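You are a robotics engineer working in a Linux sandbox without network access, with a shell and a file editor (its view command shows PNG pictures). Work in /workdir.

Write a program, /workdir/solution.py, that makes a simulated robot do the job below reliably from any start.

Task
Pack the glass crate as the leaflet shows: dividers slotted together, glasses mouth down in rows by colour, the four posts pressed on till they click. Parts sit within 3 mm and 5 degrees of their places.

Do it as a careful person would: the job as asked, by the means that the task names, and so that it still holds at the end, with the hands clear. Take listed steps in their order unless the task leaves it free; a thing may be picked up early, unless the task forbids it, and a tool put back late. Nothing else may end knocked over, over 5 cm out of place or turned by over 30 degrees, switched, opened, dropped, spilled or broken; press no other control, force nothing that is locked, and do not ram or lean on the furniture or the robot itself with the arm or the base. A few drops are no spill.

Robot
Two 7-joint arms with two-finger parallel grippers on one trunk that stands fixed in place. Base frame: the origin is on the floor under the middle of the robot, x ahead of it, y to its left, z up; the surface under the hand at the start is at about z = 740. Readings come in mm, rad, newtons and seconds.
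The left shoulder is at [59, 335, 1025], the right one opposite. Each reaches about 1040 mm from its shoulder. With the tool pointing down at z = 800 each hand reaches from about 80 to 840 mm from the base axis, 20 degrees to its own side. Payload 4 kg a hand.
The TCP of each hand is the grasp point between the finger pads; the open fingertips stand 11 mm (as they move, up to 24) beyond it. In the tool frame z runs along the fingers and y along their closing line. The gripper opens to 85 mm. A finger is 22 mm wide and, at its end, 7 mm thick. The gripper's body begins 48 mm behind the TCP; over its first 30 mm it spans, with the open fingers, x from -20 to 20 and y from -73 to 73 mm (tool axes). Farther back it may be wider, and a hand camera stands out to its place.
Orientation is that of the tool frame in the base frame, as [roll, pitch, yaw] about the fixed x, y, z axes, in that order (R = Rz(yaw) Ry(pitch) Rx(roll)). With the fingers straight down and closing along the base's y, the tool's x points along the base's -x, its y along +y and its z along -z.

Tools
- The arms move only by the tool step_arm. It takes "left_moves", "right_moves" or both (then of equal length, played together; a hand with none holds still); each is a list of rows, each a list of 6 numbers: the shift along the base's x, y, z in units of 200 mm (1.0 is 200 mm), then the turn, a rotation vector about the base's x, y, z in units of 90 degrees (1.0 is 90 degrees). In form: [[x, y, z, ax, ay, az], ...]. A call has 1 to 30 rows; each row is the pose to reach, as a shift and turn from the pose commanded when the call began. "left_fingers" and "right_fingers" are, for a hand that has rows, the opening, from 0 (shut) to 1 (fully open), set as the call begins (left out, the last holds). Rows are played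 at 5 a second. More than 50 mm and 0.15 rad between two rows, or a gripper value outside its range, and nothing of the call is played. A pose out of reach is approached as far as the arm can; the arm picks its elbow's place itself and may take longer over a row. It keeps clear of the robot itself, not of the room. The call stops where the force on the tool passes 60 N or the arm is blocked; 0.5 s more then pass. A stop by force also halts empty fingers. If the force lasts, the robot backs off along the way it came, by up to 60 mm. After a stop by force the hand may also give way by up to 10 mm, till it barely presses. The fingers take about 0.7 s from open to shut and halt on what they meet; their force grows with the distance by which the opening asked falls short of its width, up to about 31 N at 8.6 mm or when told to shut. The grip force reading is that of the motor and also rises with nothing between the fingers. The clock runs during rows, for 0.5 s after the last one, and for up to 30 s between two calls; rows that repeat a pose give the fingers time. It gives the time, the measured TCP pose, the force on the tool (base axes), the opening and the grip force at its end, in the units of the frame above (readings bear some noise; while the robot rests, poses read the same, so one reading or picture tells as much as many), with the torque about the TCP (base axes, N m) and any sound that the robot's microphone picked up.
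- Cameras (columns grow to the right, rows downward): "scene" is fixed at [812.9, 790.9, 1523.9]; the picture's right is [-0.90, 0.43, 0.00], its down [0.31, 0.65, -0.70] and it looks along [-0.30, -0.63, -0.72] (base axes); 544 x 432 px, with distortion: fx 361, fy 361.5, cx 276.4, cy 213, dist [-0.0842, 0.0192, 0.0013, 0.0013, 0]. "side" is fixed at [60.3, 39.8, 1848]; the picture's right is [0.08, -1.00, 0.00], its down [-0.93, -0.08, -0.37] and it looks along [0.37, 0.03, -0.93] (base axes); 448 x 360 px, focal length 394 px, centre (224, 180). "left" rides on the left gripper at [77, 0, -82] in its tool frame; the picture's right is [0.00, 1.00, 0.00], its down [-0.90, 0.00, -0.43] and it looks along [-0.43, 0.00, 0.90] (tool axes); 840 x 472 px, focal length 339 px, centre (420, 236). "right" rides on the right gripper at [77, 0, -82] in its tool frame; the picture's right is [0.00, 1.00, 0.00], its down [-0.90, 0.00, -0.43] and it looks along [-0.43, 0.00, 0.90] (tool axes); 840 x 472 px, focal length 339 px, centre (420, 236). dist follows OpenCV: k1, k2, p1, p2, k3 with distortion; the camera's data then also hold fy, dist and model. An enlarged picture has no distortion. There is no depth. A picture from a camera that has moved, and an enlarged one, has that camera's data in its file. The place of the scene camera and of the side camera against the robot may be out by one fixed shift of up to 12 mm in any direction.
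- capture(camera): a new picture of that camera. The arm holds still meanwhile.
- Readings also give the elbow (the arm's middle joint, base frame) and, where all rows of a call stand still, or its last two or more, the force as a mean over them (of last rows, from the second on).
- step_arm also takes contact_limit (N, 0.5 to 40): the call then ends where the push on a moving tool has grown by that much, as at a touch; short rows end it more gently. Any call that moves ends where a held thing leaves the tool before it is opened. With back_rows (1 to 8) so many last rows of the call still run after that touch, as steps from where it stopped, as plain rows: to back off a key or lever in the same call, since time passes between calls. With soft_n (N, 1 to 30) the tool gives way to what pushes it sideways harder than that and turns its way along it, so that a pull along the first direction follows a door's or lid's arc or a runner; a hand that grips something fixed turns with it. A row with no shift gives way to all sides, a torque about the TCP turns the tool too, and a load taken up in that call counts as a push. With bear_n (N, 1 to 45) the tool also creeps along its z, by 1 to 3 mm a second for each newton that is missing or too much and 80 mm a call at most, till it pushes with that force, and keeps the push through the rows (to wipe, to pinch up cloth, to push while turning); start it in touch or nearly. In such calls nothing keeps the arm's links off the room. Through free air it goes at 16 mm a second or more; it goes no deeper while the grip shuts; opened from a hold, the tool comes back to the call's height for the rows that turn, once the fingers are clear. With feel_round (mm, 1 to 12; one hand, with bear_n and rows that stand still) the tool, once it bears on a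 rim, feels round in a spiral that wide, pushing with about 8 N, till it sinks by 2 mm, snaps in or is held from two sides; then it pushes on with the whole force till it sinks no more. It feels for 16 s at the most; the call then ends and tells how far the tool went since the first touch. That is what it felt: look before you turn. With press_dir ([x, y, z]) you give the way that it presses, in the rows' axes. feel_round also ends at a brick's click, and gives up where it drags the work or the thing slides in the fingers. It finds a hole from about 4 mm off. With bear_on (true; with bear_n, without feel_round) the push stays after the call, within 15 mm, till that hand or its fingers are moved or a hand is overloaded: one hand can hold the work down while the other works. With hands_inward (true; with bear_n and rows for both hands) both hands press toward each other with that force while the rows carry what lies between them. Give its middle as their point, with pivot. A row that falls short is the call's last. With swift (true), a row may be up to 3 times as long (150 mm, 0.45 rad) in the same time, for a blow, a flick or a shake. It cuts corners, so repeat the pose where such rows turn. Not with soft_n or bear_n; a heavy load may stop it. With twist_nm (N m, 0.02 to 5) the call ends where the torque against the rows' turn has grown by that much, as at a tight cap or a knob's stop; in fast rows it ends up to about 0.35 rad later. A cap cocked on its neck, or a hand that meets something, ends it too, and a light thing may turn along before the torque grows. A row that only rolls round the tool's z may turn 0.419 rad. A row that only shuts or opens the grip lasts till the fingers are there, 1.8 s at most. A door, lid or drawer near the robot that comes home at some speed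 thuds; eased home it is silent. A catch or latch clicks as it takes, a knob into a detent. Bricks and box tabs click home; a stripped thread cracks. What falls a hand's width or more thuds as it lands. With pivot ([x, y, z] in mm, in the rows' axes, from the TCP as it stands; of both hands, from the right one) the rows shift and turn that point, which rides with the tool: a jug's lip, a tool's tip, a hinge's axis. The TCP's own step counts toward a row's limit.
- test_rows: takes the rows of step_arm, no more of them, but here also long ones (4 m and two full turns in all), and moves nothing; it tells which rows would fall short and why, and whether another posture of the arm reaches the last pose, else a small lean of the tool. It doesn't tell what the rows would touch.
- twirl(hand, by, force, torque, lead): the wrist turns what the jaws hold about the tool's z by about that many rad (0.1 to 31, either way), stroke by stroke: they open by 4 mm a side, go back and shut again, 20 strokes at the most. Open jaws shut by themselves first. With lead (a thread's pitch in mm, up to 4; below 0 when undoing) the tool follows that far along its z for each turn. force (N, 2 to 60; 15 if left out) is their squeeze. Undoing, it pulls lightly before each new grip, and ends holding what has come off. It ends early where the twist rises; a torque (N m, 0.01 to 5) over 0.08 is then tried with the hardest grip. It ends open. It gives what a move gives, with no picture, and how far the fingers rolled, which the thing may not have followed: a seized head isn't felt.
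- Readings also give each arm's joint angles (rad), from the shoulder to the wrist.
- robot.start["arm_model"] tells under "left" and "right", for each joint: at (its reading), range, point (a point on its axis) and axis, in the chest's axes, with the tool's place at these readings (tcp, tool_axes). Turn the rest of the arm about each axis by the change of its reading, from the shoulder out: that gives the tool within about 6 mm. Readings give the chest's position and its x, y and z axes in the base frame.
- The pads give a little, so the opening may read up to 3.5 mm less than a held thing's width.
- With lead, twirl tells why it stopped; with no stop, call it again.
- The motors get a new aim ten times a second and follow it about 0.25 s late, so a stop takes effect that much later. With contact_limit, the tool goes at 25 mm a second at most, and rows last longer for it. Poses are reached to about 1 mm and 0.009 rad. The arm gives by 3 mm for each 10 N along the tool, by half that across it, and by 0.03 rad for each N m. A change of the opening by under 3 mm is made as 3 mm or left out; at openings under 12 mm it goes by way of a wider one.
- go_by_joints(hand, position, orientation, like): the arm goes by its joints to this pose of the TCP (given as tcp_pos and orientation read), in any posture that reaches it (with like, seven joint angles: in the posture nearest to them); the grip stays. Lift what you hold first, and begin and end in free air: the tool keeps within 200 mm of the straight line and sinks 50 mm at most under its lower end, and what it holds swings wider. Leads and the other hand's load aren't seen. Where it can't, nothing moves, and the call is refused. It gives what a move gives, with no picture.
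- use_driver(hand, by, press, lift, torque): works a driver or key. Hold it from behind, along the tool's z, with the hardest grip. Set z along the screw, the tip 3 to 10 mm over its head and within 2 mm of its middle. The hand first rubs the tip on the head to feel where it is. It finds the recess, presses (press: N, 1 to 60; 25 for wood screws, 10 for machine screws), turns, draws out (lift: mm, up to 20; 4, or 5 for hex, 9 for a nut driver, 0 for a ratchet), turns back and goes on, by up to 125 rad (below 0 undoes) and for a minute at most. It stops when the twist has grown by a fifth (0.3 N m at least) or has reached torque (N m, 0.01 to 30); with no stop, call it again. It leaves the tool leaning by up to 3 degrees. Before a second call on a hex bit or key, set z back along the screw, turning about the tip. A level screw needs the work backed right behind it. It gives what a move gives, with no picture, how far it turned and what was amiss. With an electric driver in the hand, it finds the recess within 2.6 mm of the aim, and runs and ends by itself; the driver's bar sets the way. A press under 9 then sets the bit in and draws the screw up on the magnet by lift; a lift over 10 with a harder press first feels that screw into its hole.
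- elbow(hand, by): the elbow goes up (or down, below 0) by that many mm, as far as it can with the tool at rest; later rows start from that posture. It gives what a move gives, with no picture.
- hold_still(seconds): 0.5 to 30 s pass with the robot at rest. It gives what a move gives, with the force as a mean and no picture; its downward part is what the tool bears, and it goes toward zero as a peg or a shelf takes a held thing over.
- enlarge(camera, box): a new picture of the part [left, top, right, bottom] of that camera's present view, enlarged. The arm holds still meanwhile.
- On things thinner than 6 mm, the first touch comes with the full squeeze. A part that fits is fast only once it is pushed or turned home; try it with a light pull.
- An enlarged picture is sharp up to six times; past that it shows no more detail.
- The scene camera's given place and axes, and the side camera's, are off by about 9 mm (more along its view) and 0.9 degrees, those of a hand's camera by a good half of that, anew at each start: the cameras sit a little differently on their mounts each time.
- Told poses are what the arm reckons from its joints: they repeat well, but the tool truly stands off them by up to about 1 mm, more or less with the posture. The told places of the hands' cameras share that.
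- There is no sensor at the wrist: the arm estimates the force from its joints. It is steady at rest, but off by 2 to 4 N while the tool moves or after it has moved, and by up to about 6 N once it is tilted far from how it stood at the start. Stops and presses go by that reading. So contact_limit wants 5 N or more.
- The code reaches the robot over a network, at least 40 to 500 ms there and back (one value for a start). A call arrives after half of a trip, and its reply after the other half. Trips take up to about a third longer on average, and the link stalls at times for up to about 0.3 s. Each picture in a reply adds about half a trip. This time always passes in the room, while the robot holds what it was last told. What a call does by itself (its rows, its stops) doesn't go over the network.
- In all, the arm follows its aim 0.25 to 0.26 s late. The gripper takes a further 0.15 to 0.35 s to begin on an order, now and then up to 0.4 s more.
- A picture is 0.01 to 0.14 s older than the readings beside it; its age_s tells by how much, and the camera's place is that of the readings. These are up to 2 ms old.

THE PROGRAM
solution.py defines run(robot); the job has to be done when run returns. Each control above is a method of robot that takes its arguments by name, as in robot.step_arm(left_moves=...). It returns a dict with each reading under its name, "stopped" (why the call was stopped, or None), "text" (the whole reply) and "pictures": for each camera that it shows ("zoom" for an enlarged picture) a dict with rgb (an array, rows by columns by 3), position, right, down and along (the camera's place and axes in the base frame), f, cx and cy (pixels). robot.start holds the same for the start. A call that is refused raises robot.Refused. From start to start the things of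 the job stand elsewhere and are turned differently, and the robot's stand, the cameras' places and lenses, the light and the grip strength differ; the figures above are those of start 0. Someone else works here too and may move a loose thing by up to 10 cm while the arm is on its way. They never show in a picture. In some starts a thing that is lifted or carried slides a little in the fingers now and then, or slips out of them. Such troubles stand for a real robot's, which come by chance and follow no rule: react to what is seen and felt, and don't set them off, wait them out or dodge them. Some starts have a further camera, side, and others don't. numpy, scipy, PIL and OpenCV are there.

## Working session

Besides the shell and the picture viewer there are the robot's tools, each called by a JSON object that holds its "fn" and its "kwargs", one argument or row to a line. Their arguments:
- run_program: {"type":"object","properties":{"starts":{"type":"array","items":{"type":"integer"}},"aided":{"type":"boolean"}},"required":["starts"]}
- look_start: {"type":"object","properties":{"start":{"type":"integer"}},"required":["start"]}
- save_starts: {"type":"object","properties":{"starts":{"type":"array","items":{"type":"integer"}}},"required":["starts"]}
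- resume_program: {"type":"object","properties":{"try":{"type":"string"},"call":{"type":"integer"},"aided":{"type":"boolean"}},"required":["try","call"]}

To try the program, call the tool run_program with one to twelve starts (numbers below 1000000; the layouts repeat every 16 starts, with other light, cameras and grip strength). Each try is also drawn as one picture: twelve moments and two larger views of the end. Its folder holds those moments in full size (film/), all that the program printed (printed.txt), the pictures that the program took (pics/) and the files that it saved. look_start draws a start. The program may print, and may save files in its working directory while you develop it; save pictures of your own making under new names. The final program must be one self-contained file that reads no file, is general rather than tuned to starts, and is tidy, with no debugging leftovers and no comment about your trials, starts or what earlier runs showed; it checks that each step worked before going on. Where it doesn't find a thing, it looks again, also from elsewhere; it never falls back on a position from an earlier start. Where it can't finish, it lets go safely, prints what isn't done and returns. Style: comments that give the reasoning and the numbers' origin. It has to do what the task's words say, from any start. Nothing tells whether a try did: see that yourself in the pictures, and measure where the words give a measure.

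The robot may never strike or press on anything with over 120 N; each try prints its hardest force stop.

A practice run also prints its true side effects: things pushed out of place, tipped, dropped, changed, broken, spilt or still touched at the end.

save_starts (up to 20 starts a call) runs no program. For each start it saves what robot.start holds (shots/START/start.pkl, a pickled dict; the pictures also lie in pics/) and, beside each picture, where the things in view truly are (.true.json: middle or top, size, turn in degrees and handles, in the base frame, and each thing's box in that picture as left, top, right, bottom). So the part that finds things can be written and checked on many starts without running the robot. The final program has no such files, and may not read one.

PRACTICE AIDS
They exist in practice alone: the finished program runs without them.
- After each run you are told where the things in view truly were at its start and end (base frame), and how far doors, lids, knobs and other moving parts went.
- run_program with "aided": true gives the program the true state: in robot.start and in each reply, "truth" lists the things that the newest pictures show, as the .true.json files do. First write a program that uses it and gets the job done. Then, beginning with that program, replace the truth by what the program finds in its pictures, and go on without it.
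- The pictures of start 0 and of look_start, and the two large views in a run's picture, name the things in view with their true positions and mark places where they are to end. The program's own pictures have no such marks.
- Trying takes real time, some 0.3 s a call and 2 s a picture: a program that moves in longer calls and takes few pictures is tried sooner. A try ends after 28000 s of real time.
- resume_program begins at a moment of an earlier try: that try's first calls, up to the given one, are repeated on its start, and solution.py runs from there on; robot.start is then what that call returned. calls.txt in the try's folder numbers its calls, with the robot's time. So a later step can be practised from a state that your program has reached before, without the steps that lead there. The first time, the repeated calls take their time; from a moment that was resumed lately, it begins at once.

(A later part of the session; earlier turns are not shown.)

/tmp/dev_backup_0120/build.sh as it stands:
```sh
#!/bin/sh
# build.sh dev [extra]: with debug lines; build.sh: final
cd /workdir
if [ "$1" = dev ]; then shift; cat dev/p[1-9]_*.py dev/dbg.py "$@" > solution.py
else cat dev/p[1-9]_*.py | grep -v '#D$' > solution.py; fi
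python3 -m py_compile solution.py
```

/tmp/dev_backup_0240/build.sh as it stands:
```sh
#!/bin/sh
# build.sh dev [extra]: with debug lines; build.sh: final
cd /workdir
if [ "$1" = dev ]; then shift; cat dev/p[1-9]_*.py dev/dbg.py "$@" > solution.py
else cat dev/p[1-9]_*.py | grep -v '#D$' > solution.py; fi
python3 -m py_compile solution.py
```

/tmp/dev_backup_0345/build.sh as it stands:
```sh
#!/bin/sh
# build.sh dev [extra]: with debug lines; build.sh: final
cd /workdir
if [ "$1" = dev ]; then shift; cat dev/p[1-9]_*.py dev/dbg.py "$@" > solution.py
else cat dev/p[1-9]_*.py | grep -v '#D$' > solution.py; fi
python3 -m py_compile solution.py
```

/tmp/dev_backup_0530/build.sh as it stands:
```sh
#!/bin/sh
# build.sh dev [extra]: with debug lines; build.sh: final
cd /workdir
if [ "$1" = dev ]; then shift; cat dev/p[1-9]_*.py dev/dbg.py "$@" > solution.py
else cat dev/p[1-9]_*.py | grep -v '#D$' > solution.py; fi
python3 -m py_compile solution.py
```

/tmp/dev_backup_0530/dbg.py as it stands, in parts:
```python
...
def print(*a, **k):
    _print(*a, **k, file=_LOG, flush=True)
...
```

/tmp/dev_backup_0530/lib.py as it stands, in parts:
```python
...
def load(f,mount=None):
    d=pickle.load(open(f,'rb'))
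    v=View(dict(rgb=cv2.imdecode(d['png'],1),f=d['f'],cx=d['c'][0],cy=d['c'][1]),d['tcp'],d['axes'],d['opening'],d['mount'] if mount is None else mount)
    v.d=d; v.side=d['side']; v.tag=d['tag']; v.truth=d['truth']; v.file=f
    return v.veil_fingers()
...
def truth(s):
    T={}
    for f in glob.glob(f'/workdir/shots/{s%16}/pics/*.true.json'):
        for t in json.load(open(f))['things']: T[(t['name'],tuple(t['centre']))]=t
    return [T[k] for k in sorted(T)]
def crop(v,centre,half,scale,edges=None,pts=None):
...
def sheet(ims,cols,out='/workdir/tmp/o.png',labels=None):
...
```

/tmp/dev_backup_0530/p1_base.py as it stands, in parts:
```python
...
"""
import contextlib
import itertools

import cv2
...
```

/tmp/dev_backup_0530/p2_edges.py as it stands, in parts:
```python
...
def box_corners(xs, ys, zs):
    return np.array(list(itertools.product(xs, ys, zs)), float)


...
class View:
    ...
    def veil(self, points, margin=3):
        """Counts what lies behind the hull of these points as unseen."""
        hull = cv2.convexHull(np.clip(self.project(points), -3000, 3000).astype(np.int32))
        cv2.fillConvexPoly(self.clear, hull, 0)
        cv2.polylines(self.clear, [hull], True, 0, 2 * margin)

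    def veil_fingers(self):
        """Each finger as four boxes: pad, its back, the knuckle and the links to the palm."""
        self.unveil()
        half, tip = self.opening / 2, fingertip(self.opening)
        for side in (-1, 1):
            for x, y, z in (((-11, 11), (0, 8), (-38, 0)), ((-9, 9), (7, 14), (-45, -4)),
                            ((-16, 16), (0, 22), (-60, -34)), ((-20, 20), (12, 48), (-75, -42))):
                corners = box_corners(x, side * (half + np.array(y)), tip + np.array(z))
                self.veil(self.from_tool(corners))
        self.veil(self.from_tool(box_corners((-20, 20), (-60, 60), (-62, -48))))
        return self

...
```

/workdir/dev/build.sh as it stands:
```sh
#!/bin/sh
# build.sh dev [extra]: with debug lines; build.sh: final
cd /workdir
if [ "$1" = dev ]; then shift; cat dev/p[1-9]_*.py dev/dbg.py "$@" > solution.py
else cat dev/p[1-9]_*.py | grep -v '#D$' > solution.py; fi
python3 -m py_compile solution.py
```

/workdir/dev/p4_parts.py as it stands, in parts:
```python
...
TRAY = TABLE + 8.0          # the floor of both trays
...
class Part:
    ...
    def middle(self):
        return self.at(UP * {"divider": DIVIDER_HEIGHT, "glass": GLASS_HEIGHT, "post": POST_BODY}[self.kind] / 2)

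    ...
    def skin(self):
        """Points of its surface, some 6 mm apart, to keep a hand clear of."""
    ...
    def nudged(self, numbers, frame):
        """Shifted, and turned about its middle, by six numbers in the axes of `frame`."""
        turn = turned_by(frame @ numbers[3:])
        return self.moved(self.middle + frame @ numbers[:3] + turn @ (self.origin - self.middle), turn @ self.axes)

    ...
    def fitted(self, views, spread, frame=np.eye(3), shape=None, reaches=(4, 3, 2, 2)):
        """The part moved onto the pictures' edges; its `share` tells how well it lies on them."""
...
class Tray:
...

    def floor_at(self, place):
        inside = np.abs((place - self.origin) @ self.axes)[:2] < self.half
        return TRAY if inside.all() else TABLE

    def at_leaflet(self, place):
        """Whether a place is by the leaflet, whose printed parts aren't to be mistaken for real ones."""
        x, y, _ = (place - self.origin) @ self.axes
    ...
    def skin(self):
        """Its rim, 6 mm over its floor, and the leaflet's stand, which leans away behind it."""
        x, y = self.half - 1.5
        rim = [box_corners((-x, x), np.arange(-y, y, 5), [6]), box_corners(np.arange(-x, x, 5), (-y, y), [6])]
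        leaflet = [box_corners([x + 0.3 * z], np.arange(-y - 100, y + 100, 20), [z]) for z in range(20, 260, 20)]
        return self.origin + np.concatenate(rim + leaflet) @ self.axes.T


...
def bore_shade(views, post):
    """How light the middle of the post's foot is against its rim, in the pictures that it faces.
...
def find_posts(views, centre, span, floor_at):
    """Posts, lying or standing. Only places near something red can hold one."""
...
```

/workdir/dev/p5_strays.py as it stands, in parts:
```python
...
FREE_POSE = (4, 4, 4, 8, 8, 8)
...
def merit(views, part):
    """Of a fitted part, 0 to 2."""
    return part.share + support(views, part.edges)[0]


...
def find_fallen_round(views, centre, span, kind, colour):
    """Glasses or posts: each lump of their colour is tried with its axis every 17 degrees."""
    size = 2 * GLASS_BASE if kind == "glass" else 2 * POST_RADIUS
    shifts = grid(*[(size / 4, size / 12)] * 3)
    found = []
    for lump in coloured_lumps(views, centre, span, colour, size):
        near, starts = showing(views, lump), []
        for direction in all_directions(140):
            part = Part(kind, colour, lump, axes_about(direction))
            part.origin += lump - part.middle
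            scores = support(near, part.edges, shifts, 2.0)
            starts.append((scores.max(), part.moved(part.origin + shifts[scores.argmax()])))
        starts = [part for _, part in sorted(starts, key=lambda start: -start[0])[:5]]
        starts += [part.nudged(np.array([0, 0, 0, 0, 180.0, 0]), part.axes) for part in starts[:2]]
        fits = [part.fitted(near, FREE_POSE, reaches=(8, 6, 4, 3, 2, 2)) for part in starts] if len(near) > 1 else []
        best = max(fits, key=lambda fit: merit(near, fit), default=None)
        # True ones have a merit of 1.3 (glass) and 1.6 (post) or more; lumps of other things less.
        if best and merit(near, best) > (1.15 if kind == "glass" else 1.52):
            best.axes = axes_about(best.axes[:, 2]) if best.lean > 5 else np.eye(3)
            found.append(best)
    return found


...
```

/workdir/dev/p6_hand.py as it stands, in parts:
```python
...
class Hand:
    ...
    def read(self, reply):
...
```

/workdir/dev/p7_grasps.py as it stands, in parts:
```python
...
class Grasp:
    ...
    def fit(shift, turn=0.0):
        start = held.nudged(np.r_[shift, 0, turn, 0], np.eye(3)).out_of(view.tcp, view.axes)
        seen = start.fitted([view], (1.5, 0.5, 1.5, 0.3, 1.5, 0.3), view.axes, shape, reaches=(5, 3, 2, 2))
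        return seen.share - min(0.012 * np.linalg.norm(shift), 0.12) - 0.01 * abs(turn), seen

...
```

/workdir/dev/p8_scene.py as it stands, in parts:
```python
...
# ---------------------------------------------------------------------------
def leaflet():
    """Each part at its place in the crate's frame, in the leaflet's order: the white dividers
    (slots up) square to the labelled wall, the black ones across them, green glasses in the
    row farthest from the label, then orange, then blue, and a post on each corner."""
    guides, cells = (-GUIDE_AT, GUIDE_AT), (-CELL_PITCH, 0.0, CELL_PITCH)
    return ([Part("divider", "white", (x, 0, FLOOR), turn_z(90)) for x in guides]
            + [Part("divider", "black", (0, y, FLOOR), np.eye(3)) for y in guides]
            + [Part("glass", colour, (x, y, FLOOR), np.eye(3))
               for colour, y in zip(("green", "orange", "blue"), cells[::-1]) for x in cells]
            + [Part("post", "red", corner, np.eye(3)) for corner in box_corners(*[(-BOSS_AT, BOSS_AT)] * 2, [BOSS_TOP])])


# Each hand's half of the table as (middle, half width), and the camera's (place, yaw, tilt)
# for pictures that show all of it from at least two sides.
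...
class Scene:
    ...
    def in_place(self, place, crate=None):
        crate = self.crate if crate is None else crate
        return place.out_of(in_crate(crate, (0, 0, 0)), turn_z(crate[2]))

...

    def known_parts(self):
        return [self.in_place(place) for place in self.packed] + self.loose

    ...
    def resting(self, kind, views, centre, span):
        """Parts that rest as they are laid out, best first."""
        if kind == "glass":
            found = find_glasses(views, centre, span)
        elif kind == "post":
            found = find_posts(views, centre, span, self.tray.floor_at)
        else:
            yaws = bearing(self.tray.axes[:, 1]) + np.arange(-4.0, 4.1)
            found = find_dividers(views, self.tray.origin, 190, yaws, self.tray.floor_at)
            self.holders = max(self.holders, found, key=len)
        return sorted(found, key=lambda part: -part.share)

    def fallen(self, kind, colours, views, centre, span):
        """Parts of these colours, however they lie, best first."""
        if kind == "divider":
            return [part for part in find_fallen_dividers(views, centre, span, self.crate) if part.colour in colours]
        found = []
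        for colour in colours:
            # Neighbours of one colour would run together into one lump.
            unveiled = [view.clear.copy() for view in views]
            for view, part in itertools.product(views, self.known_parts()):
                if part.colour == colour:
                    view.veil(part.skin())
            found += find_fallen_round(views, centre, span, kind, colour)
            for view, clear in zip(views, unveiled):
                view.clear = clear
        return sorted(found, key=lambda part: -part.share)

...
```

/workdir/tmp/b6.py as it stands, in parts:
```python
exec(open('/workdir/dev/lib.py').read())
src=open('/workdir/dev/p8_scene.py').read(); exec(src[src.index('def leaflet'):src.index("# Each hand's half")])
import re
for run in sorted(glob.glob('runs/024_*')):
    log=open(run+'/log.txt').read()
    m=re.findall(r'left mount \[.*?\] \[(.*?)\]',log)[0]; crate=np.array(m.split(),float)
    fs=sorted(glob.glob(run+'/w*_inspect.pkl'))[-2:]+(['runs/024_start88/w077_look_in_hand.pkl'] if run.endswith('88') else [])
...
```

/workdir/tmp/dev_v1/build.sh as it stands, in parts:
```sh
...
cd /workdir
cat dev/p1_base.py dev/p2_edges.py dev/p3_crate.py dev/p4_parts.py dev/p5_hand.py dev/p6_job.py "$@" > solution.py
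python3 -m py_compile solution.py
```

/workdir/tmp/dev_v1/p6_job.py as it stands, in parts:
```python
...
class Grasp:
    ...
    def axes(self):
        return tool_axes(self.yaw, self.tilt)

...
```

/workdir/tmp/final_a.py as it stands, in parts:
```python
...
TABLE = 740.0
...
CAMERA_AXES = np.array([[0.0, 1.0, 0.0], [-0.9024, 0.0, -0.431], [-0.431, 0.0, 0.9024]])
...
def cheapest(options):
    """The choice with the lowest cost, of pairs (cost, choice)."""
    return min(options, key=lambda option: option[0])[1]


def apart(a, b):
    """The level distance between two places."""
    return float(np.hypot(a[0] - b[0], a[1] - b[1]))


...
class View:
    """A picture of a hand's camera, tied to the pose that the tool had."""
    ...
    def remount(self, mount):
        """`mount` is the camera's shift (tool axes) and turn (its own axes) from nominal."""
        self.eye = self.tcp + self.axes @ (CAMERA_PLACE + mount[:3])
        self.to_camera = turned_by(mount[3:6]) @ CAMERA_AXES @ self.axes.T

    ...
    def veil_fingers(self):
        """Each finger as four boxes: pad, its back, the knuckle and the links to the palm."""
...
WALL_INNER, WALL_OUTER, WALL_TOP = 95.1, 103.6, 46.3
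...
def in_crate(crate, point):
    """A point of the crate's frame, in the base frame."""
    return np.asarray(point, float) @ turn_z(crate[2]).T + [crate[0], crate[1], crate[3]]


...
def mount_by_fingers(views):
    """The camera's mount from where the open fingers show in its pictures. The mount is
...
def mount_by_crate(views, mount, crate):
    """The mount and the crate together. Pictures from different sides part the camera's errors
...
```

View /workdir/tmp/o.png

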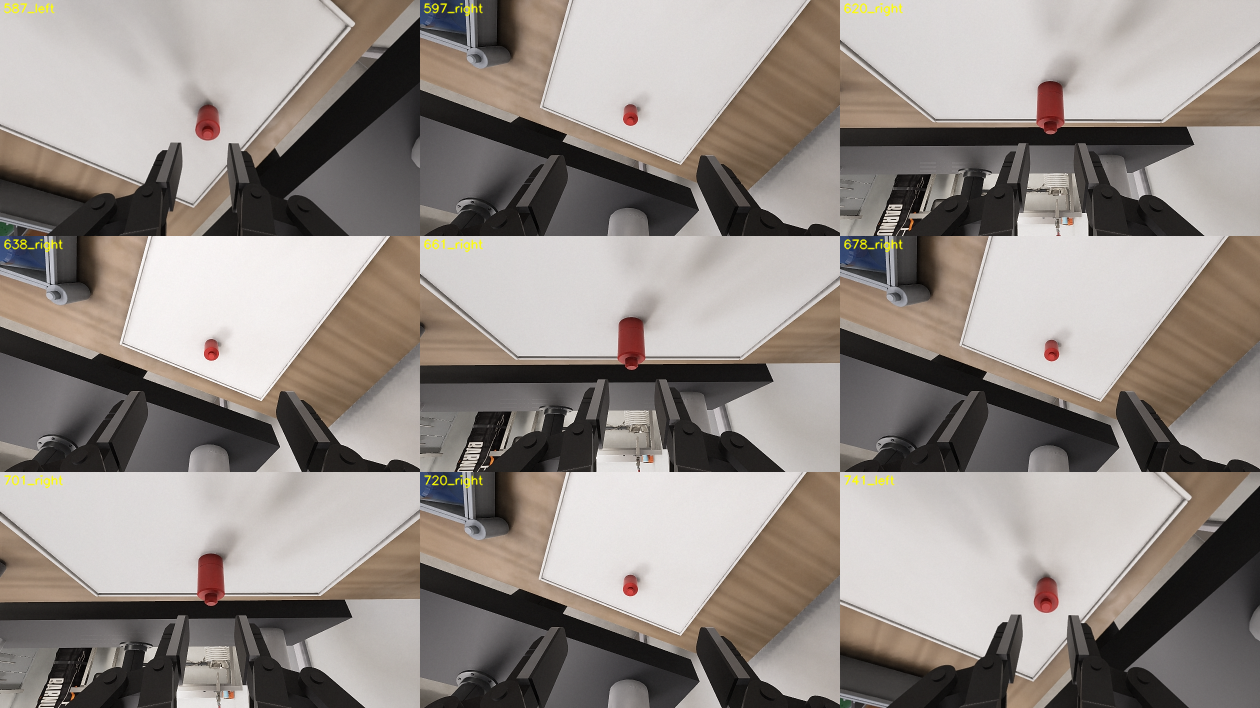

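```bash
cd /workdir && cat runs/025_start202/pics/597_right.json | head -c 700; echo; ls runs/025_start202/pics | grep png | head -16 | tr '\n' ' '; cat >> dev/lib.py <<'E'
def load_pic(f,mount=np.zeros(6),opening=85.):
    j=json.load(open(f[:-4]+'.json')); R=np.array([j['right'],j['down'],j['along']]); U,_,Vt=np.linalg.svd(R.T@CAMERA_AXES); axes=U@Vt
    tcp=np.array(j['position'])-axes@[77,0,-82.]
    return View(dict(rgb=np.array(Image.open(f).convert('RGB')),f=j['f'],cx=j['cx'],cy=j['cy']),tcp,axes,opening,mount).veil_fingers()
E
cat > tmp/b7.py <<'E'
exec(open('/workdir/dev/lib.py').read())
fs=sorted(glob.glob('runs/025_start202/pics/*_right.png'))
fs=[f for f in fs if not f.endswith('000_right.png')]
print(fs[:7])
vs=[load_pic(f) for f in fs[:6]]
m,s=mount_by_fingers(vs[:2]); print(m,s)
for v in vs: v.remount(m); v.veil_fingers()
for k in (2,3):
    mm,c,s=mount_by_crate(vs[k:k+3],m,np.array([419,109,6,740.])); print(mm,c,s)
    if s>0.75: M=mm
pickle.dump(M,open('tmp/m202.pkl','wb'))
for ns in ((597,600,604),(638,641,645),(678,682,686),(720,723,727)):
    V=[load_pic('runs/025_start202/pics/%d_right.png'%n,M) for n in ns]
    for fl in (TABLE,TRAY): print(fl,[(p.middle.round(),round(p.lean),round(p.share,2)) for p in find_posts(V,(327,-211),170,lambda p:fl)])
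    for p in find_fallen_round(V,(327,-211),170,'post','red'):
        q=p.nudged(np.array([0,0,0,0,180.,0]),p.axes).fitted(V,FREE_POSE)
        print('fallen',p.middle.round(),round(p.lean),'merit %.2f shade %.2f'%(merit(V,p),bore_shade(V,p)),'other',q.middle.round(),round(q.lean),'%.2f %.2f'%(merit(V,q),bore_shade(V,q)))
E
python3 tmp/b7.py
```

```text
{"position": [424.9, -162.3, 1010.1], "right": [0.4248, -0.9053, 0.0003], "down": [-0.8154, -0.3824, 0.4346], "along": [-0.3933, -0.1849, -0.9006], "f": 338.7, "cx": 420.0, "cy": 236.0, "age_s": 0.107}
000_left.png 000_right.png 000_scene.png 000_side.png 001_left.png 005_left.png 006_right.png 010_right.png 014_right.png 018_right.png 021_right.png 029_left.png 035_left.png 041_left.png 045_left.png 047_left.png ['runs/025_start202/pics/006_right.png', 'runs/025_start202/pics/010_right.png', 'runs/025_start202/pics/014_right.png', 'runs/025_start202/pics/018_right.png', 'runs/025_start202/pics/021_right.png', 'runs/025_start202/pics/166_right.png', 'runs/025_start202/pics/171_right.png']
[-1.94 -1.84  6.97  0.11 -0.17  0.09] 0.9907407407407407
[-2.12 -1.51  6.81 -0.12 -0.05  0.07] [418.04 110.39   5.67 739.56] 0.9644128113879004
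[-1.84 -1.31  6.9  -0.13  0.11 -0.39] [418.2  110.67   5.18 739.49] 0.9054794520547945
740.0 [(array([ 324., -208.,  757.]), 0, np.float64(0.47))]
748.0 [(array([ 325., -209.,  764.]), 0, np.float64(0.74))]
fallen [ 325. -209.  763.] 179 merit 1.72 shade 0.98 other [ 325. -209.  763.] 1 1.74 1.00
740.0 []
748.0 [(array([ 327., -209.,  764.]), 0, np.float64(0.8))]
fallen [ 327. -209.  763.] 179 merit 1.80 shade 0.94 other [ 327. -209.  763.] 1 1.80 1.00
fallen [ 327. -209.  763.] 179 merit 1.80 shade 0.94 other [ 327. -209.  763.] 1 1.80 1.00
fallen [ 327. -209.  763.] 179 merit 1.80 shade 0.94 other [ 327. -209.  763.] 1 1.80 1.00
fallen [ 327. -209.  763.] 179 merit 1.80 shade 0.94 other [ 327. -209.  763.] 1 1.80 1.00
740.0 []
748.0 [(array([ 329., -210.,  764.]), 0, np.float64(0.81))]
fallen [ 328. -210.  763.] 179 merit 1.76 shade 0.96 other [ 328. -210.  763.] 1 1.73 1.00
fallen [ 328. -210.  763.] 179 merit 1.76 shade 0.96 other [ 328. -210.  763.] 1 1.74 1.00
fallen [ 328. -210.  763.] 179 merit 1.76 shade 0.96 other [ 328. -210.  763.] 1 1.75 1.00
fallen [ 328. -210.  763.] 179 merit 1.76 shade 0.96 other [ 328. -210.  763.] 1 1.75 1.00
740.0 []
748.0 [(array([ 326., -210.,  764.]), 0, np.float64(0.8))]
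fallen [ 326. -210.  763.] 0 merit 1.81 shade 1.00 other [ 326. -210.  763.] 179 1.79 0.94
fallen [ 326. -210.  763.] 179 merit 1.80 shade 0.95 other [ 326. -210.  763.] 1 1.80 1.00
```

```bash
cd /workdir && python3 - <<'E'
def sub(f,a,b):
    f='dev/'+f; s=open(f).read(); assert s.count(a)==1,(f,a,s.count(a)); open(f,'w').write(s.replace(a,b))
sub('p5_strays.py','''        best = max(fits, key=lambda fit: merit(near, fit), default=None)
''','''        # From above, a post's outline is the same either way up. It hardly stays on its pin,
        # so that is believed only where the bore shows.
        doubts = [0.5 * bore_shade(near, fit) + 0.15 * (fit.lean > 150) if kind == "post" else 0.0 for fit in fits]
        best = cheapest([(doubt - merit(near, fit), fit) for doubt, fit in zip(doubts, fits)]) if fits else None
''')
sub('p8_scene.py','''    def known_parts(self):''','''    def floor_at(self, place):
        """The glasses' tray is known by those that stood on it, some 100 mm apart."""
        on_tray = any(stand[2] > TRAY - 3 and apart(stand, place) < 55 for stand in self.stands)
        return TRAY if on_tray else self.tray.floor_at(place)

    def known_parts(self):''')
sub('p8_scene.py',"find_posts(views, centre, span, self.tray.floor_at)","find_posts(views, centre, span, self.floor_at)")
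E
python3 tmp/b7.py | grep fallen | cut -c1-60; sed -n 1,60p dev/t_fall.py | cut -c1-180
```

```text
fallen [ 325. -209.  763.] 0 merit 1.72 shade 1.00 other [ 3
fallen [ 327. -209.  763.] 0 merit 1.80 shade 1.00 other [ 3
fallen [ 327. -209.  763.] 0 merit 1.79 shade 1.00 other [ 3
fallen [ 327. -209.  763.] 0 merit 1.80 shade 1.00 other [ 3
fallen [ 327. -209.  763.] 0 merit 1.80 shade 1.00 other [ 3
fallen [ 328. -210.  763.] 0 merit 1.75 shade 1.00 other [ 3
fallen [ 328. -210.  763.] 0 merit 1.75 shade 1.00 other [ 3
fallen [ 328. -210.  763.] 0 merit 1.76 shade 1.00 other [ 3
fallen [ 328. -210.  763.] 0 merit 1.76 shade 1.00 other [ 3
fallen [ 326. -210.  763.] 0 merit 1.81 shade 1.00 other [ 3
fallen [ 326. -210.  763.] 0 merit 1.80 shade 1.00 other [ 3
exec(open('/workdir/dev/lib.py').read())
from multiprocessing import Pool
cv2.setNumThreads(1)
G=pickle.load(open('tmp/fall.pkl','rb'))
def one(i):
    global print
    r,fs,t,T=G[i]; vs=[load(f) for f in fs]; print=lambda *a:None
    t0=time.time(); kind=t['name'].split()[1]; col=t['name'].split()[0].replace('stacking','red')
    survey='survey' in fs[0]
    c=np.mean([v.eye for v in vs],axis=0)[:2] if survey else np.array(t['centre'][:2])+30; span=330 if survey else 170
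    C=[x for x in T+truth(int(r.split('start')[1])) if 'crate' in x['name']][0]; C=np.array([*C['centre'][:2],C['yaw'],740.])
    for v in vs:
        if survey: v.veil(in_crate(C, box_corners((-116, 116), (-116, 116), (0, 50))))
        for x in T:
            if kind=='glass' and x['name']==t['name'] and x['tilt']<8 and x['centre'][2]<790 and x is not t and x['centre']!=t['centre']: v.veil(Part('glass',col,np.array(x['centre
    F=find_fallen_dividers(vs,c,span,C) if kind=='divider' else find_fallen_round(vs,c,span,kind,col)
    T=[x for x in T if kind in x['name']]
    out=''; seen=[]; hit=False; bad=False
    for p in sorted(F,key=lambda p:-p.share):
        if any(np.linalg.norm(p.middle-q.middle)<15 for q in seen): continue
        seen.append(p)
        m=p.at((0,0,20.5)) if kind=='post' else p.middle
        x=min(T,key=lambda x:np.linalg.norm(x['centre']-m)); e=np.linalg.norm(x['centre']-m)
        ok=e<8 and (abs(p.lean-x['tilt'])<15) and (kind=='post' or p.colour[0]==x['name'][0])
        me=x['centre']==t['centre']; hit|=ok and me; bad|=not ok
        if me or not ok: out+=f" |{'*' if me else ''}{'' if ok else 'X'}{p.colour[0]} {e:.0f}mm {p.lean-x['tilt']:.0f}° {p.share:.2f}/{support(showing(vs,p.middle),p.edges)[0]:.2f}
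    return hit,bad,f"{i} {r[5:]} {fs[0].split('/')[-1][:9]} {t['name'][:9]} {t['centre']} tilt {t['tilt']} n{len(showing(vs,np.array(t['centre'])))} {time.time()-t0:.0f}s"+out
if __name__=='__main__':
    with Pool(os.cpu_count()) as P: R=P.map(one,[i for i,g in enumerate(G) if any(k in g[2]['name'] for k in sys.argv[1:]) or str(i) in sys.argv[1:]],1)
    for h,b,s in R:
        if not h or b or os.environ.get('ALL'): sys.stdout.write(s+'\n')
    sys.stdout.write(f'{sum(r[0] for r in R)} of {len(R)} found, {sum(r[1] for r in R)} with false\n')
```

```bash
cd /workdir && timeout 300 python3 dev/t_fall.py post | tail -6 | cut -c1-170; sh dev/build.sh dev && timeout 200 python3 dev/mock.py 3 0 | tail -1; tail -1 tmp/mock/log.txt; sh dev/build.sh; grep -c "#D" solution.py; cp solution.py tmp/final_b.py; diff tmp/final_a.py solution.py | wc -l
```

```text
114 013_start1 w030_arou stacking  [378.0, -34.0, 758.0] tilt 90 n3 8s |*Xr 176mm -4° 0.99/0.82 |*r 1mm -2° 0.92/0.85
120 013_start2 w028_arou stacking  [582.0, 171.0, 756.0] tilt 89 n3 2s |Xr 56mm 1° 0.90/0.71
126 013_start3 w030_arou stacking  [518.0, 121.0, 760.0] tilt 0 n3 2s
132 013_start4 w030_arou stacking  [408.0, 300.0, 759.0] tilt 90 n3 8s |*Xr 77mm 3° 0.95/0.90 |*r 1mm -3° 0.94/0.85 |*Xr 44mm -3° 0.91/0.74
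136 013_start5 w030_arou stacking  [447.0, 187.0, 758.0] tilt 90 n3 8s |*Xr 178mm 3° 0.97/0.81 |*r 1mm 0° 0.79/0.79
4 of 6 found, 4 with false
calls 491 64.715162397
The crate is packed.
0
17
```

```bash
cd /workdir && cp dev/p5_strays.py /tmp/p5_new.py && cp /tmp/dev_backup_0530/p5_strays.py dev/p5_strays.py && timeout 300 python3 dev/t_fall.py post | tail -6 | cut -c1-170; cp /tmp/p5_new.py dev/p5_strays.py; sh dev/build.sh; cmp solution.py tmp/final_b.py && echo same; python3 - <<'E'
exec(open('/workdir/dev/lib.py').read())
G=pickle.load(open('tmp/fall.pkl','rb')); ims=[]
for i in (120,126):
    r,fs,t,T=G[i]
    for f in fs: v=load(f); ims.append(crop(v,t['centre'],(70,45),2,pts=[t['centre']]))
sheet(ims,3)
E
```

```text
114 013_start1 w030_arou stacking  [378.0, -34.0, 758.0] tilt 90 n3 8s |*Xr 176mm -4° 0.99/0.82 |*r 1mm -2° 0.92/0.85
120 013_start2 w028_arou stacking  [582.0, 171.0, 756.0] tilt 89 n3 2s |Xr 56mm 1° 0.90/0.71
126 013_start3 w030_arou stacking  [518.0, 121.0, 760.0] tilt 0 n3 2s
132 013_start4 w030_arou stacking  [408.0, 300.0, 759.0] tilt 90 n3 9s |*Xr 77mm 4° 0.96/0.90 |*r 1mm -3° 0.94/0.85 |*Xr 44mm -3° 0.91/0.74
136 013_start5 w030_arou stacking  [447.0, 187.0, 758.0] tilt 90 n3 9s |*Xr 178mm 3° 0.97/0.81 |*r 1mm 0° 0.79/0.79
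4 of 6 found, 4 with false
same
```

View /workdir/tmp/o.png

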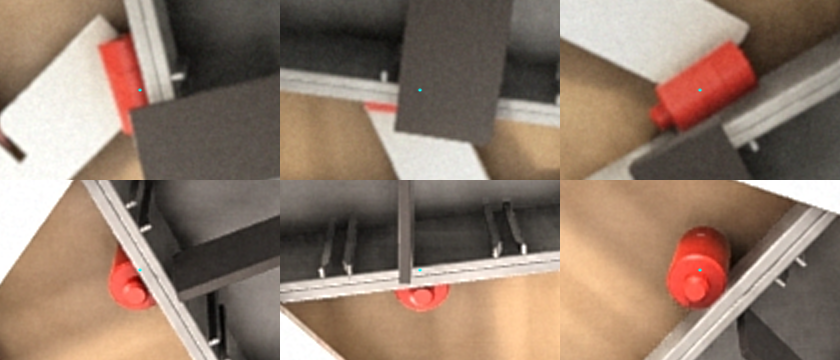

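```bash
cd /workdir && python3 - <<'E'
exec(open('/workdir/dev/lib.py').read())
G=pickle.load(open('tmp/fall.pkl','rb'))
for i in (120,126):
    r,fs,t,T=G[i]; vs=[load(f) for f in fs]
    C=[x for x in T+truth(int(r.split('start')[1])) if 'crate' in x['name']][0]; C=np.array([*C['centre'][:2],C['yaw'],740.])
    f=lambda vs:[(p.middle.round(),round(p.lean),round(float(p.share),2)) for p in find_posts(vs,t['centre'][:2],100,lambda p:TABLE)]
    print(t['centre'],f(vs),[f([v]) for v in vs])
E
```

```text
[582.0, 171.0, 756.0] [] [[], [], [(array([585., 169., 751.]), 90, 0.56)]]
[518.0, 121.0, 760.0] [(array([518., 121., 757.]), 0, 0.45)] [[], [], [(array([518., 121., 756.]), 0, 0.58)]]
```

```bash
cd /workdir && python3 - <<'E'
def sub(f,a,b):
    f='dev/'+f; s=open(f).read(); assert s.count(a)==1,(f,a,s.count(a)); open(f,'w').write(s.replace(a,b))
sub('p1_base.py',"import contextlib\n","import contextlib\nimport copy\n")
sub('p2_edges.py','''    def veil_fingers(self):''','''    def veiled(self, hulls):
        """A copy in which each of these sets of points is veiled too."""
        view = copy.copy(self)
        view.clear = self.clear.copy()
        for points in hulls:
            view.veil(points)
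        return view

    def veil_fingers(self):''')
sub('p8_scene.py','''            unveiled = [view.clear.copy() for view in views]
            for view, part in itertools.product(views, self.known_parts()):
                if part.colour == colour:
                    view.veil(part.skin())
            found += find_fallen_round(views, centre, span, kind, colour)
            for view, clear in zip(views, unveiled):
                view.clear = clear
''','''            known = [part.skin() for part in self.known_parts() if part.colour == colour]
            found += find_fallen_round([view.veiled(known) for view in views], centre, span, kind, colour)
''')
sub('p8_scene.py','''            found = find_posts(views, centre, span, self.floor_at)
''','''            # A post is lower than the crate, so where the crate's top shows, no post on the table does.
            top = in_crate(self.crate, box_corners(*[(-WALL_OUTER, WALL_OUTER)] * 2, [WALL_TOP]))
            hiding = [top] + [self.in_place(place).skin() for place in self.packed]
            found = find_posts([view.veiled(hiding) for view in views], centre, span, self.floor_at)
''')
E
python3 - <<'E'
exec(open('/workdir/dev/lib.py').read())
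G=pickle.load(open('tmp/fall.pkl','rb'))
for i in (114,120,126,132,136):
    r,fs,t,T=G[i]; vs=[load(f) for f in fs]
    C=[x for x in T+truth(int(r.split('start')[1])) if 'crate' in x['name']][0]; C=np.array([*C['centre'][:2],C['yaw'],740.])
    top=in_crate(C, box_corners(*[(-WALL_OUTER, WALL_OUTER)] * 2, [WALL_TOP]))
    f=lambda vs:[(p.middle.round(),round(p.lean),round(float(p.share),2)) for p in find_posts(vs,t['centre'][:2],100,lambda p:TABLE)]
    print(t['centre'],f([v.veiled([top]) for v in vs]))
# the label and packed posts must not pass for loose ones
src=open('/workdir/dev/p8_scene.py').read(); exec(src[src.index('def leaflet'):src.index("# Each hand's half")])
import re
for run in sorted(glob.glob('runs/024_*')):
    crate=np.array(re.findall(r'left mount \[.*?\] \[(.*?)\]',open(run+'/log.txt').read())[0].split(),float)
    vs=[load(f) for f in sorted(glob.glob(run+'/w*_prepare.pkl')) if load(f).side=='left'][-3:]
    top=in_crate(crate, box_corners(*[(-WALL_OUTER, WALL_OUTER)] * 2, [WALL_TOP]))
    print(run[5:],[((p.middle-in_crate(crate,(0,0,0))).round(),round(float(p.share),2)) for p in find_posts([v.veiled([top]) for v in vs],crate[:2],150,lambda p:TABLE)])
E
```

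```text
[378.0, -34.0, 758.0] []
[582.0, 171.0, 756.0] [(array([584., 170., 751.]), 90, 0.55)]
[518.0, 121.0, 760.0] [(array([518., 121., 757.]), 0, 0.54)]
[408.0, 300.0, 759.0] [(array([441., 229., 751.]), 90, 0.82), (array([401., 302., 752.]), 90, 0.51), (array([416., 345., 751.]), 90, 0.53)]
[447.0, 187.0, 758.0] []
024_start108 []
024_start124 []
024_start126 []
024_start142 []
024_start80 []
024_start82 []
024_start83 []
024_start85 []
024_start86 []
024_start88 []
024_start89 []
024_start90 []
```

```bash
cd /workdir && ls dev && sh dev/build.sh dev && timeout 550 python3 dev/mock.py 3 0 | tail -5; tail -5 tmp/mock/log.txt
```

```text
base0.py
base1.py
build.sh
dbg.py
exp1.py
exp2.py
exp3.py
exp4.py
exp5.py
exp6.py
exp7.py
exp8.py
exp9.py
fing.py
geo1.py
geo2.py
handshape.py
lg.sh
lib.py
mkfall.py
mock.py
mont.py
p1_base.py
p2_edges.py
p3_crate.py
p4_parts.py
p5_strays.py
p6_hand.py
p7_grasps.py
p8_scene.py
p9_job.py
room.py
show.py
slips.py
t_bundle.py
t_col.py
t_cr.py
t_elbow.py
t_ends.py
t_err.py
t_fall.py
t_find.py
t_fing.py
t_g.py
t_g2.py
t_lab.py
t_meas.py
t_meas2.py
t_mount.py
t_oor.py
t_p2.py
t_p3.py
t_plan.py
t_stray.py
t_tray.py
vis0.py
calls 491 61.846483314
inspect orange glass [0. 0. 0.] [([0.0, 0.0], 0.9), ([0.0, 0.0], 0.9)]
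inspect blue glass [0. 0. 0.] [([0.0, 0.0], 0.9), ([0.0, 0.0], 0.9)]
inspect blue glass [0. 0. 0.] [([0.0, 0.0], 0.9), ([0.0, 0.0], 0.9)]
inspect blue glass [0. 0. 0.] [([0.0, 0.0], 0.9), ([0.0, 0.0], 0.9)]
The crate is packed.
```

```bash
cd /workdir && sh dev/build.sh && grep -c "#D" solution.py; awk 'length>125' solution.py | wc -l; wc -l solution.py; python3 -c "import ast;ast.parse(open('solution.py').read())"; python3 -m pyflakes solution.py 2>&1 | head; cp solution.py tmp/final_c.py; diff tmp/final_a.py solution.py
```

```text
0
0
2392 solution.py
python3.13: No module named pyflakes
6a7
> import copy
165a167,174
>     def veiled(self, hulls):
>         """A copy in which each of these sets of points is veiled too."""
>         view = copy.copy(self)
>         view.clear = self.clear.copy()
>         for points in hulls:
>             view.veil(points)
>         return view
> 
924c933,936
<         best = max(fits, key=lambda fit: merit(near, fit), default=None)
---
>         # From above, a post's outline is the same either way up. It hardly stays on its pin,
>         # so that is believed only where the bore shows.
>         doubts = [0.5 * bore_shade(near, fit) + 0.15 * (fit.lean > 150) if kind == "post" else 0.0 for fit in fits]
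>         best = cheapest([(doubt - merit(near, fit), fit) for doubt, fit in zip(doubts, fits)]) if fits else None
1669a1682,1686
>     def floor_at(self, place):
>         """The glasses' tray is known by those that stood on it, some 100 mm apart."""
>         on_tray = any(stand[2] > TRAY - 3 and apart(stand, place) < 55 for stand in self.stands)
>         return TRAY if on_tray else self.tray.floor_at(place)
> 
1794c1811,1814
<             found = find_posts(views, centre, span, self.tray.floor_at)
---
>             # A post is lower than the crate, so where the crate's top shows, no post on the table does.
>             top = in_crate(self.crate, box_corners(*[(-WALL_OUTER, WALL_OUTER)] * 2, [WALL_TOP]))
>             hiding = [top] + [self.in_place(place).skin() for place in self.packed]
>             found = find_posts([view.veiled(hiding) for view in views], centre, span, self.floor_at)
1808,1814c1828,1829
<             unveiled = [view.clear.copy() for view in views]
<             for view, part in itertools.product(views, self.known_parts()):
<                 if part.colour == colour:
<                     view.veil(part.skin())
<             found += find_fallen_round(views, centre, span, kind, colour)
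<             for view, clear in zip(views, unveiled):
<                 view.clear = clear
---
>             known = [part.skin() for part in self.known_parts() if part.colour == colour]
>             found += find_fallen_round([view.veiled(known) for view in views], centre, span, kind, colour)
```

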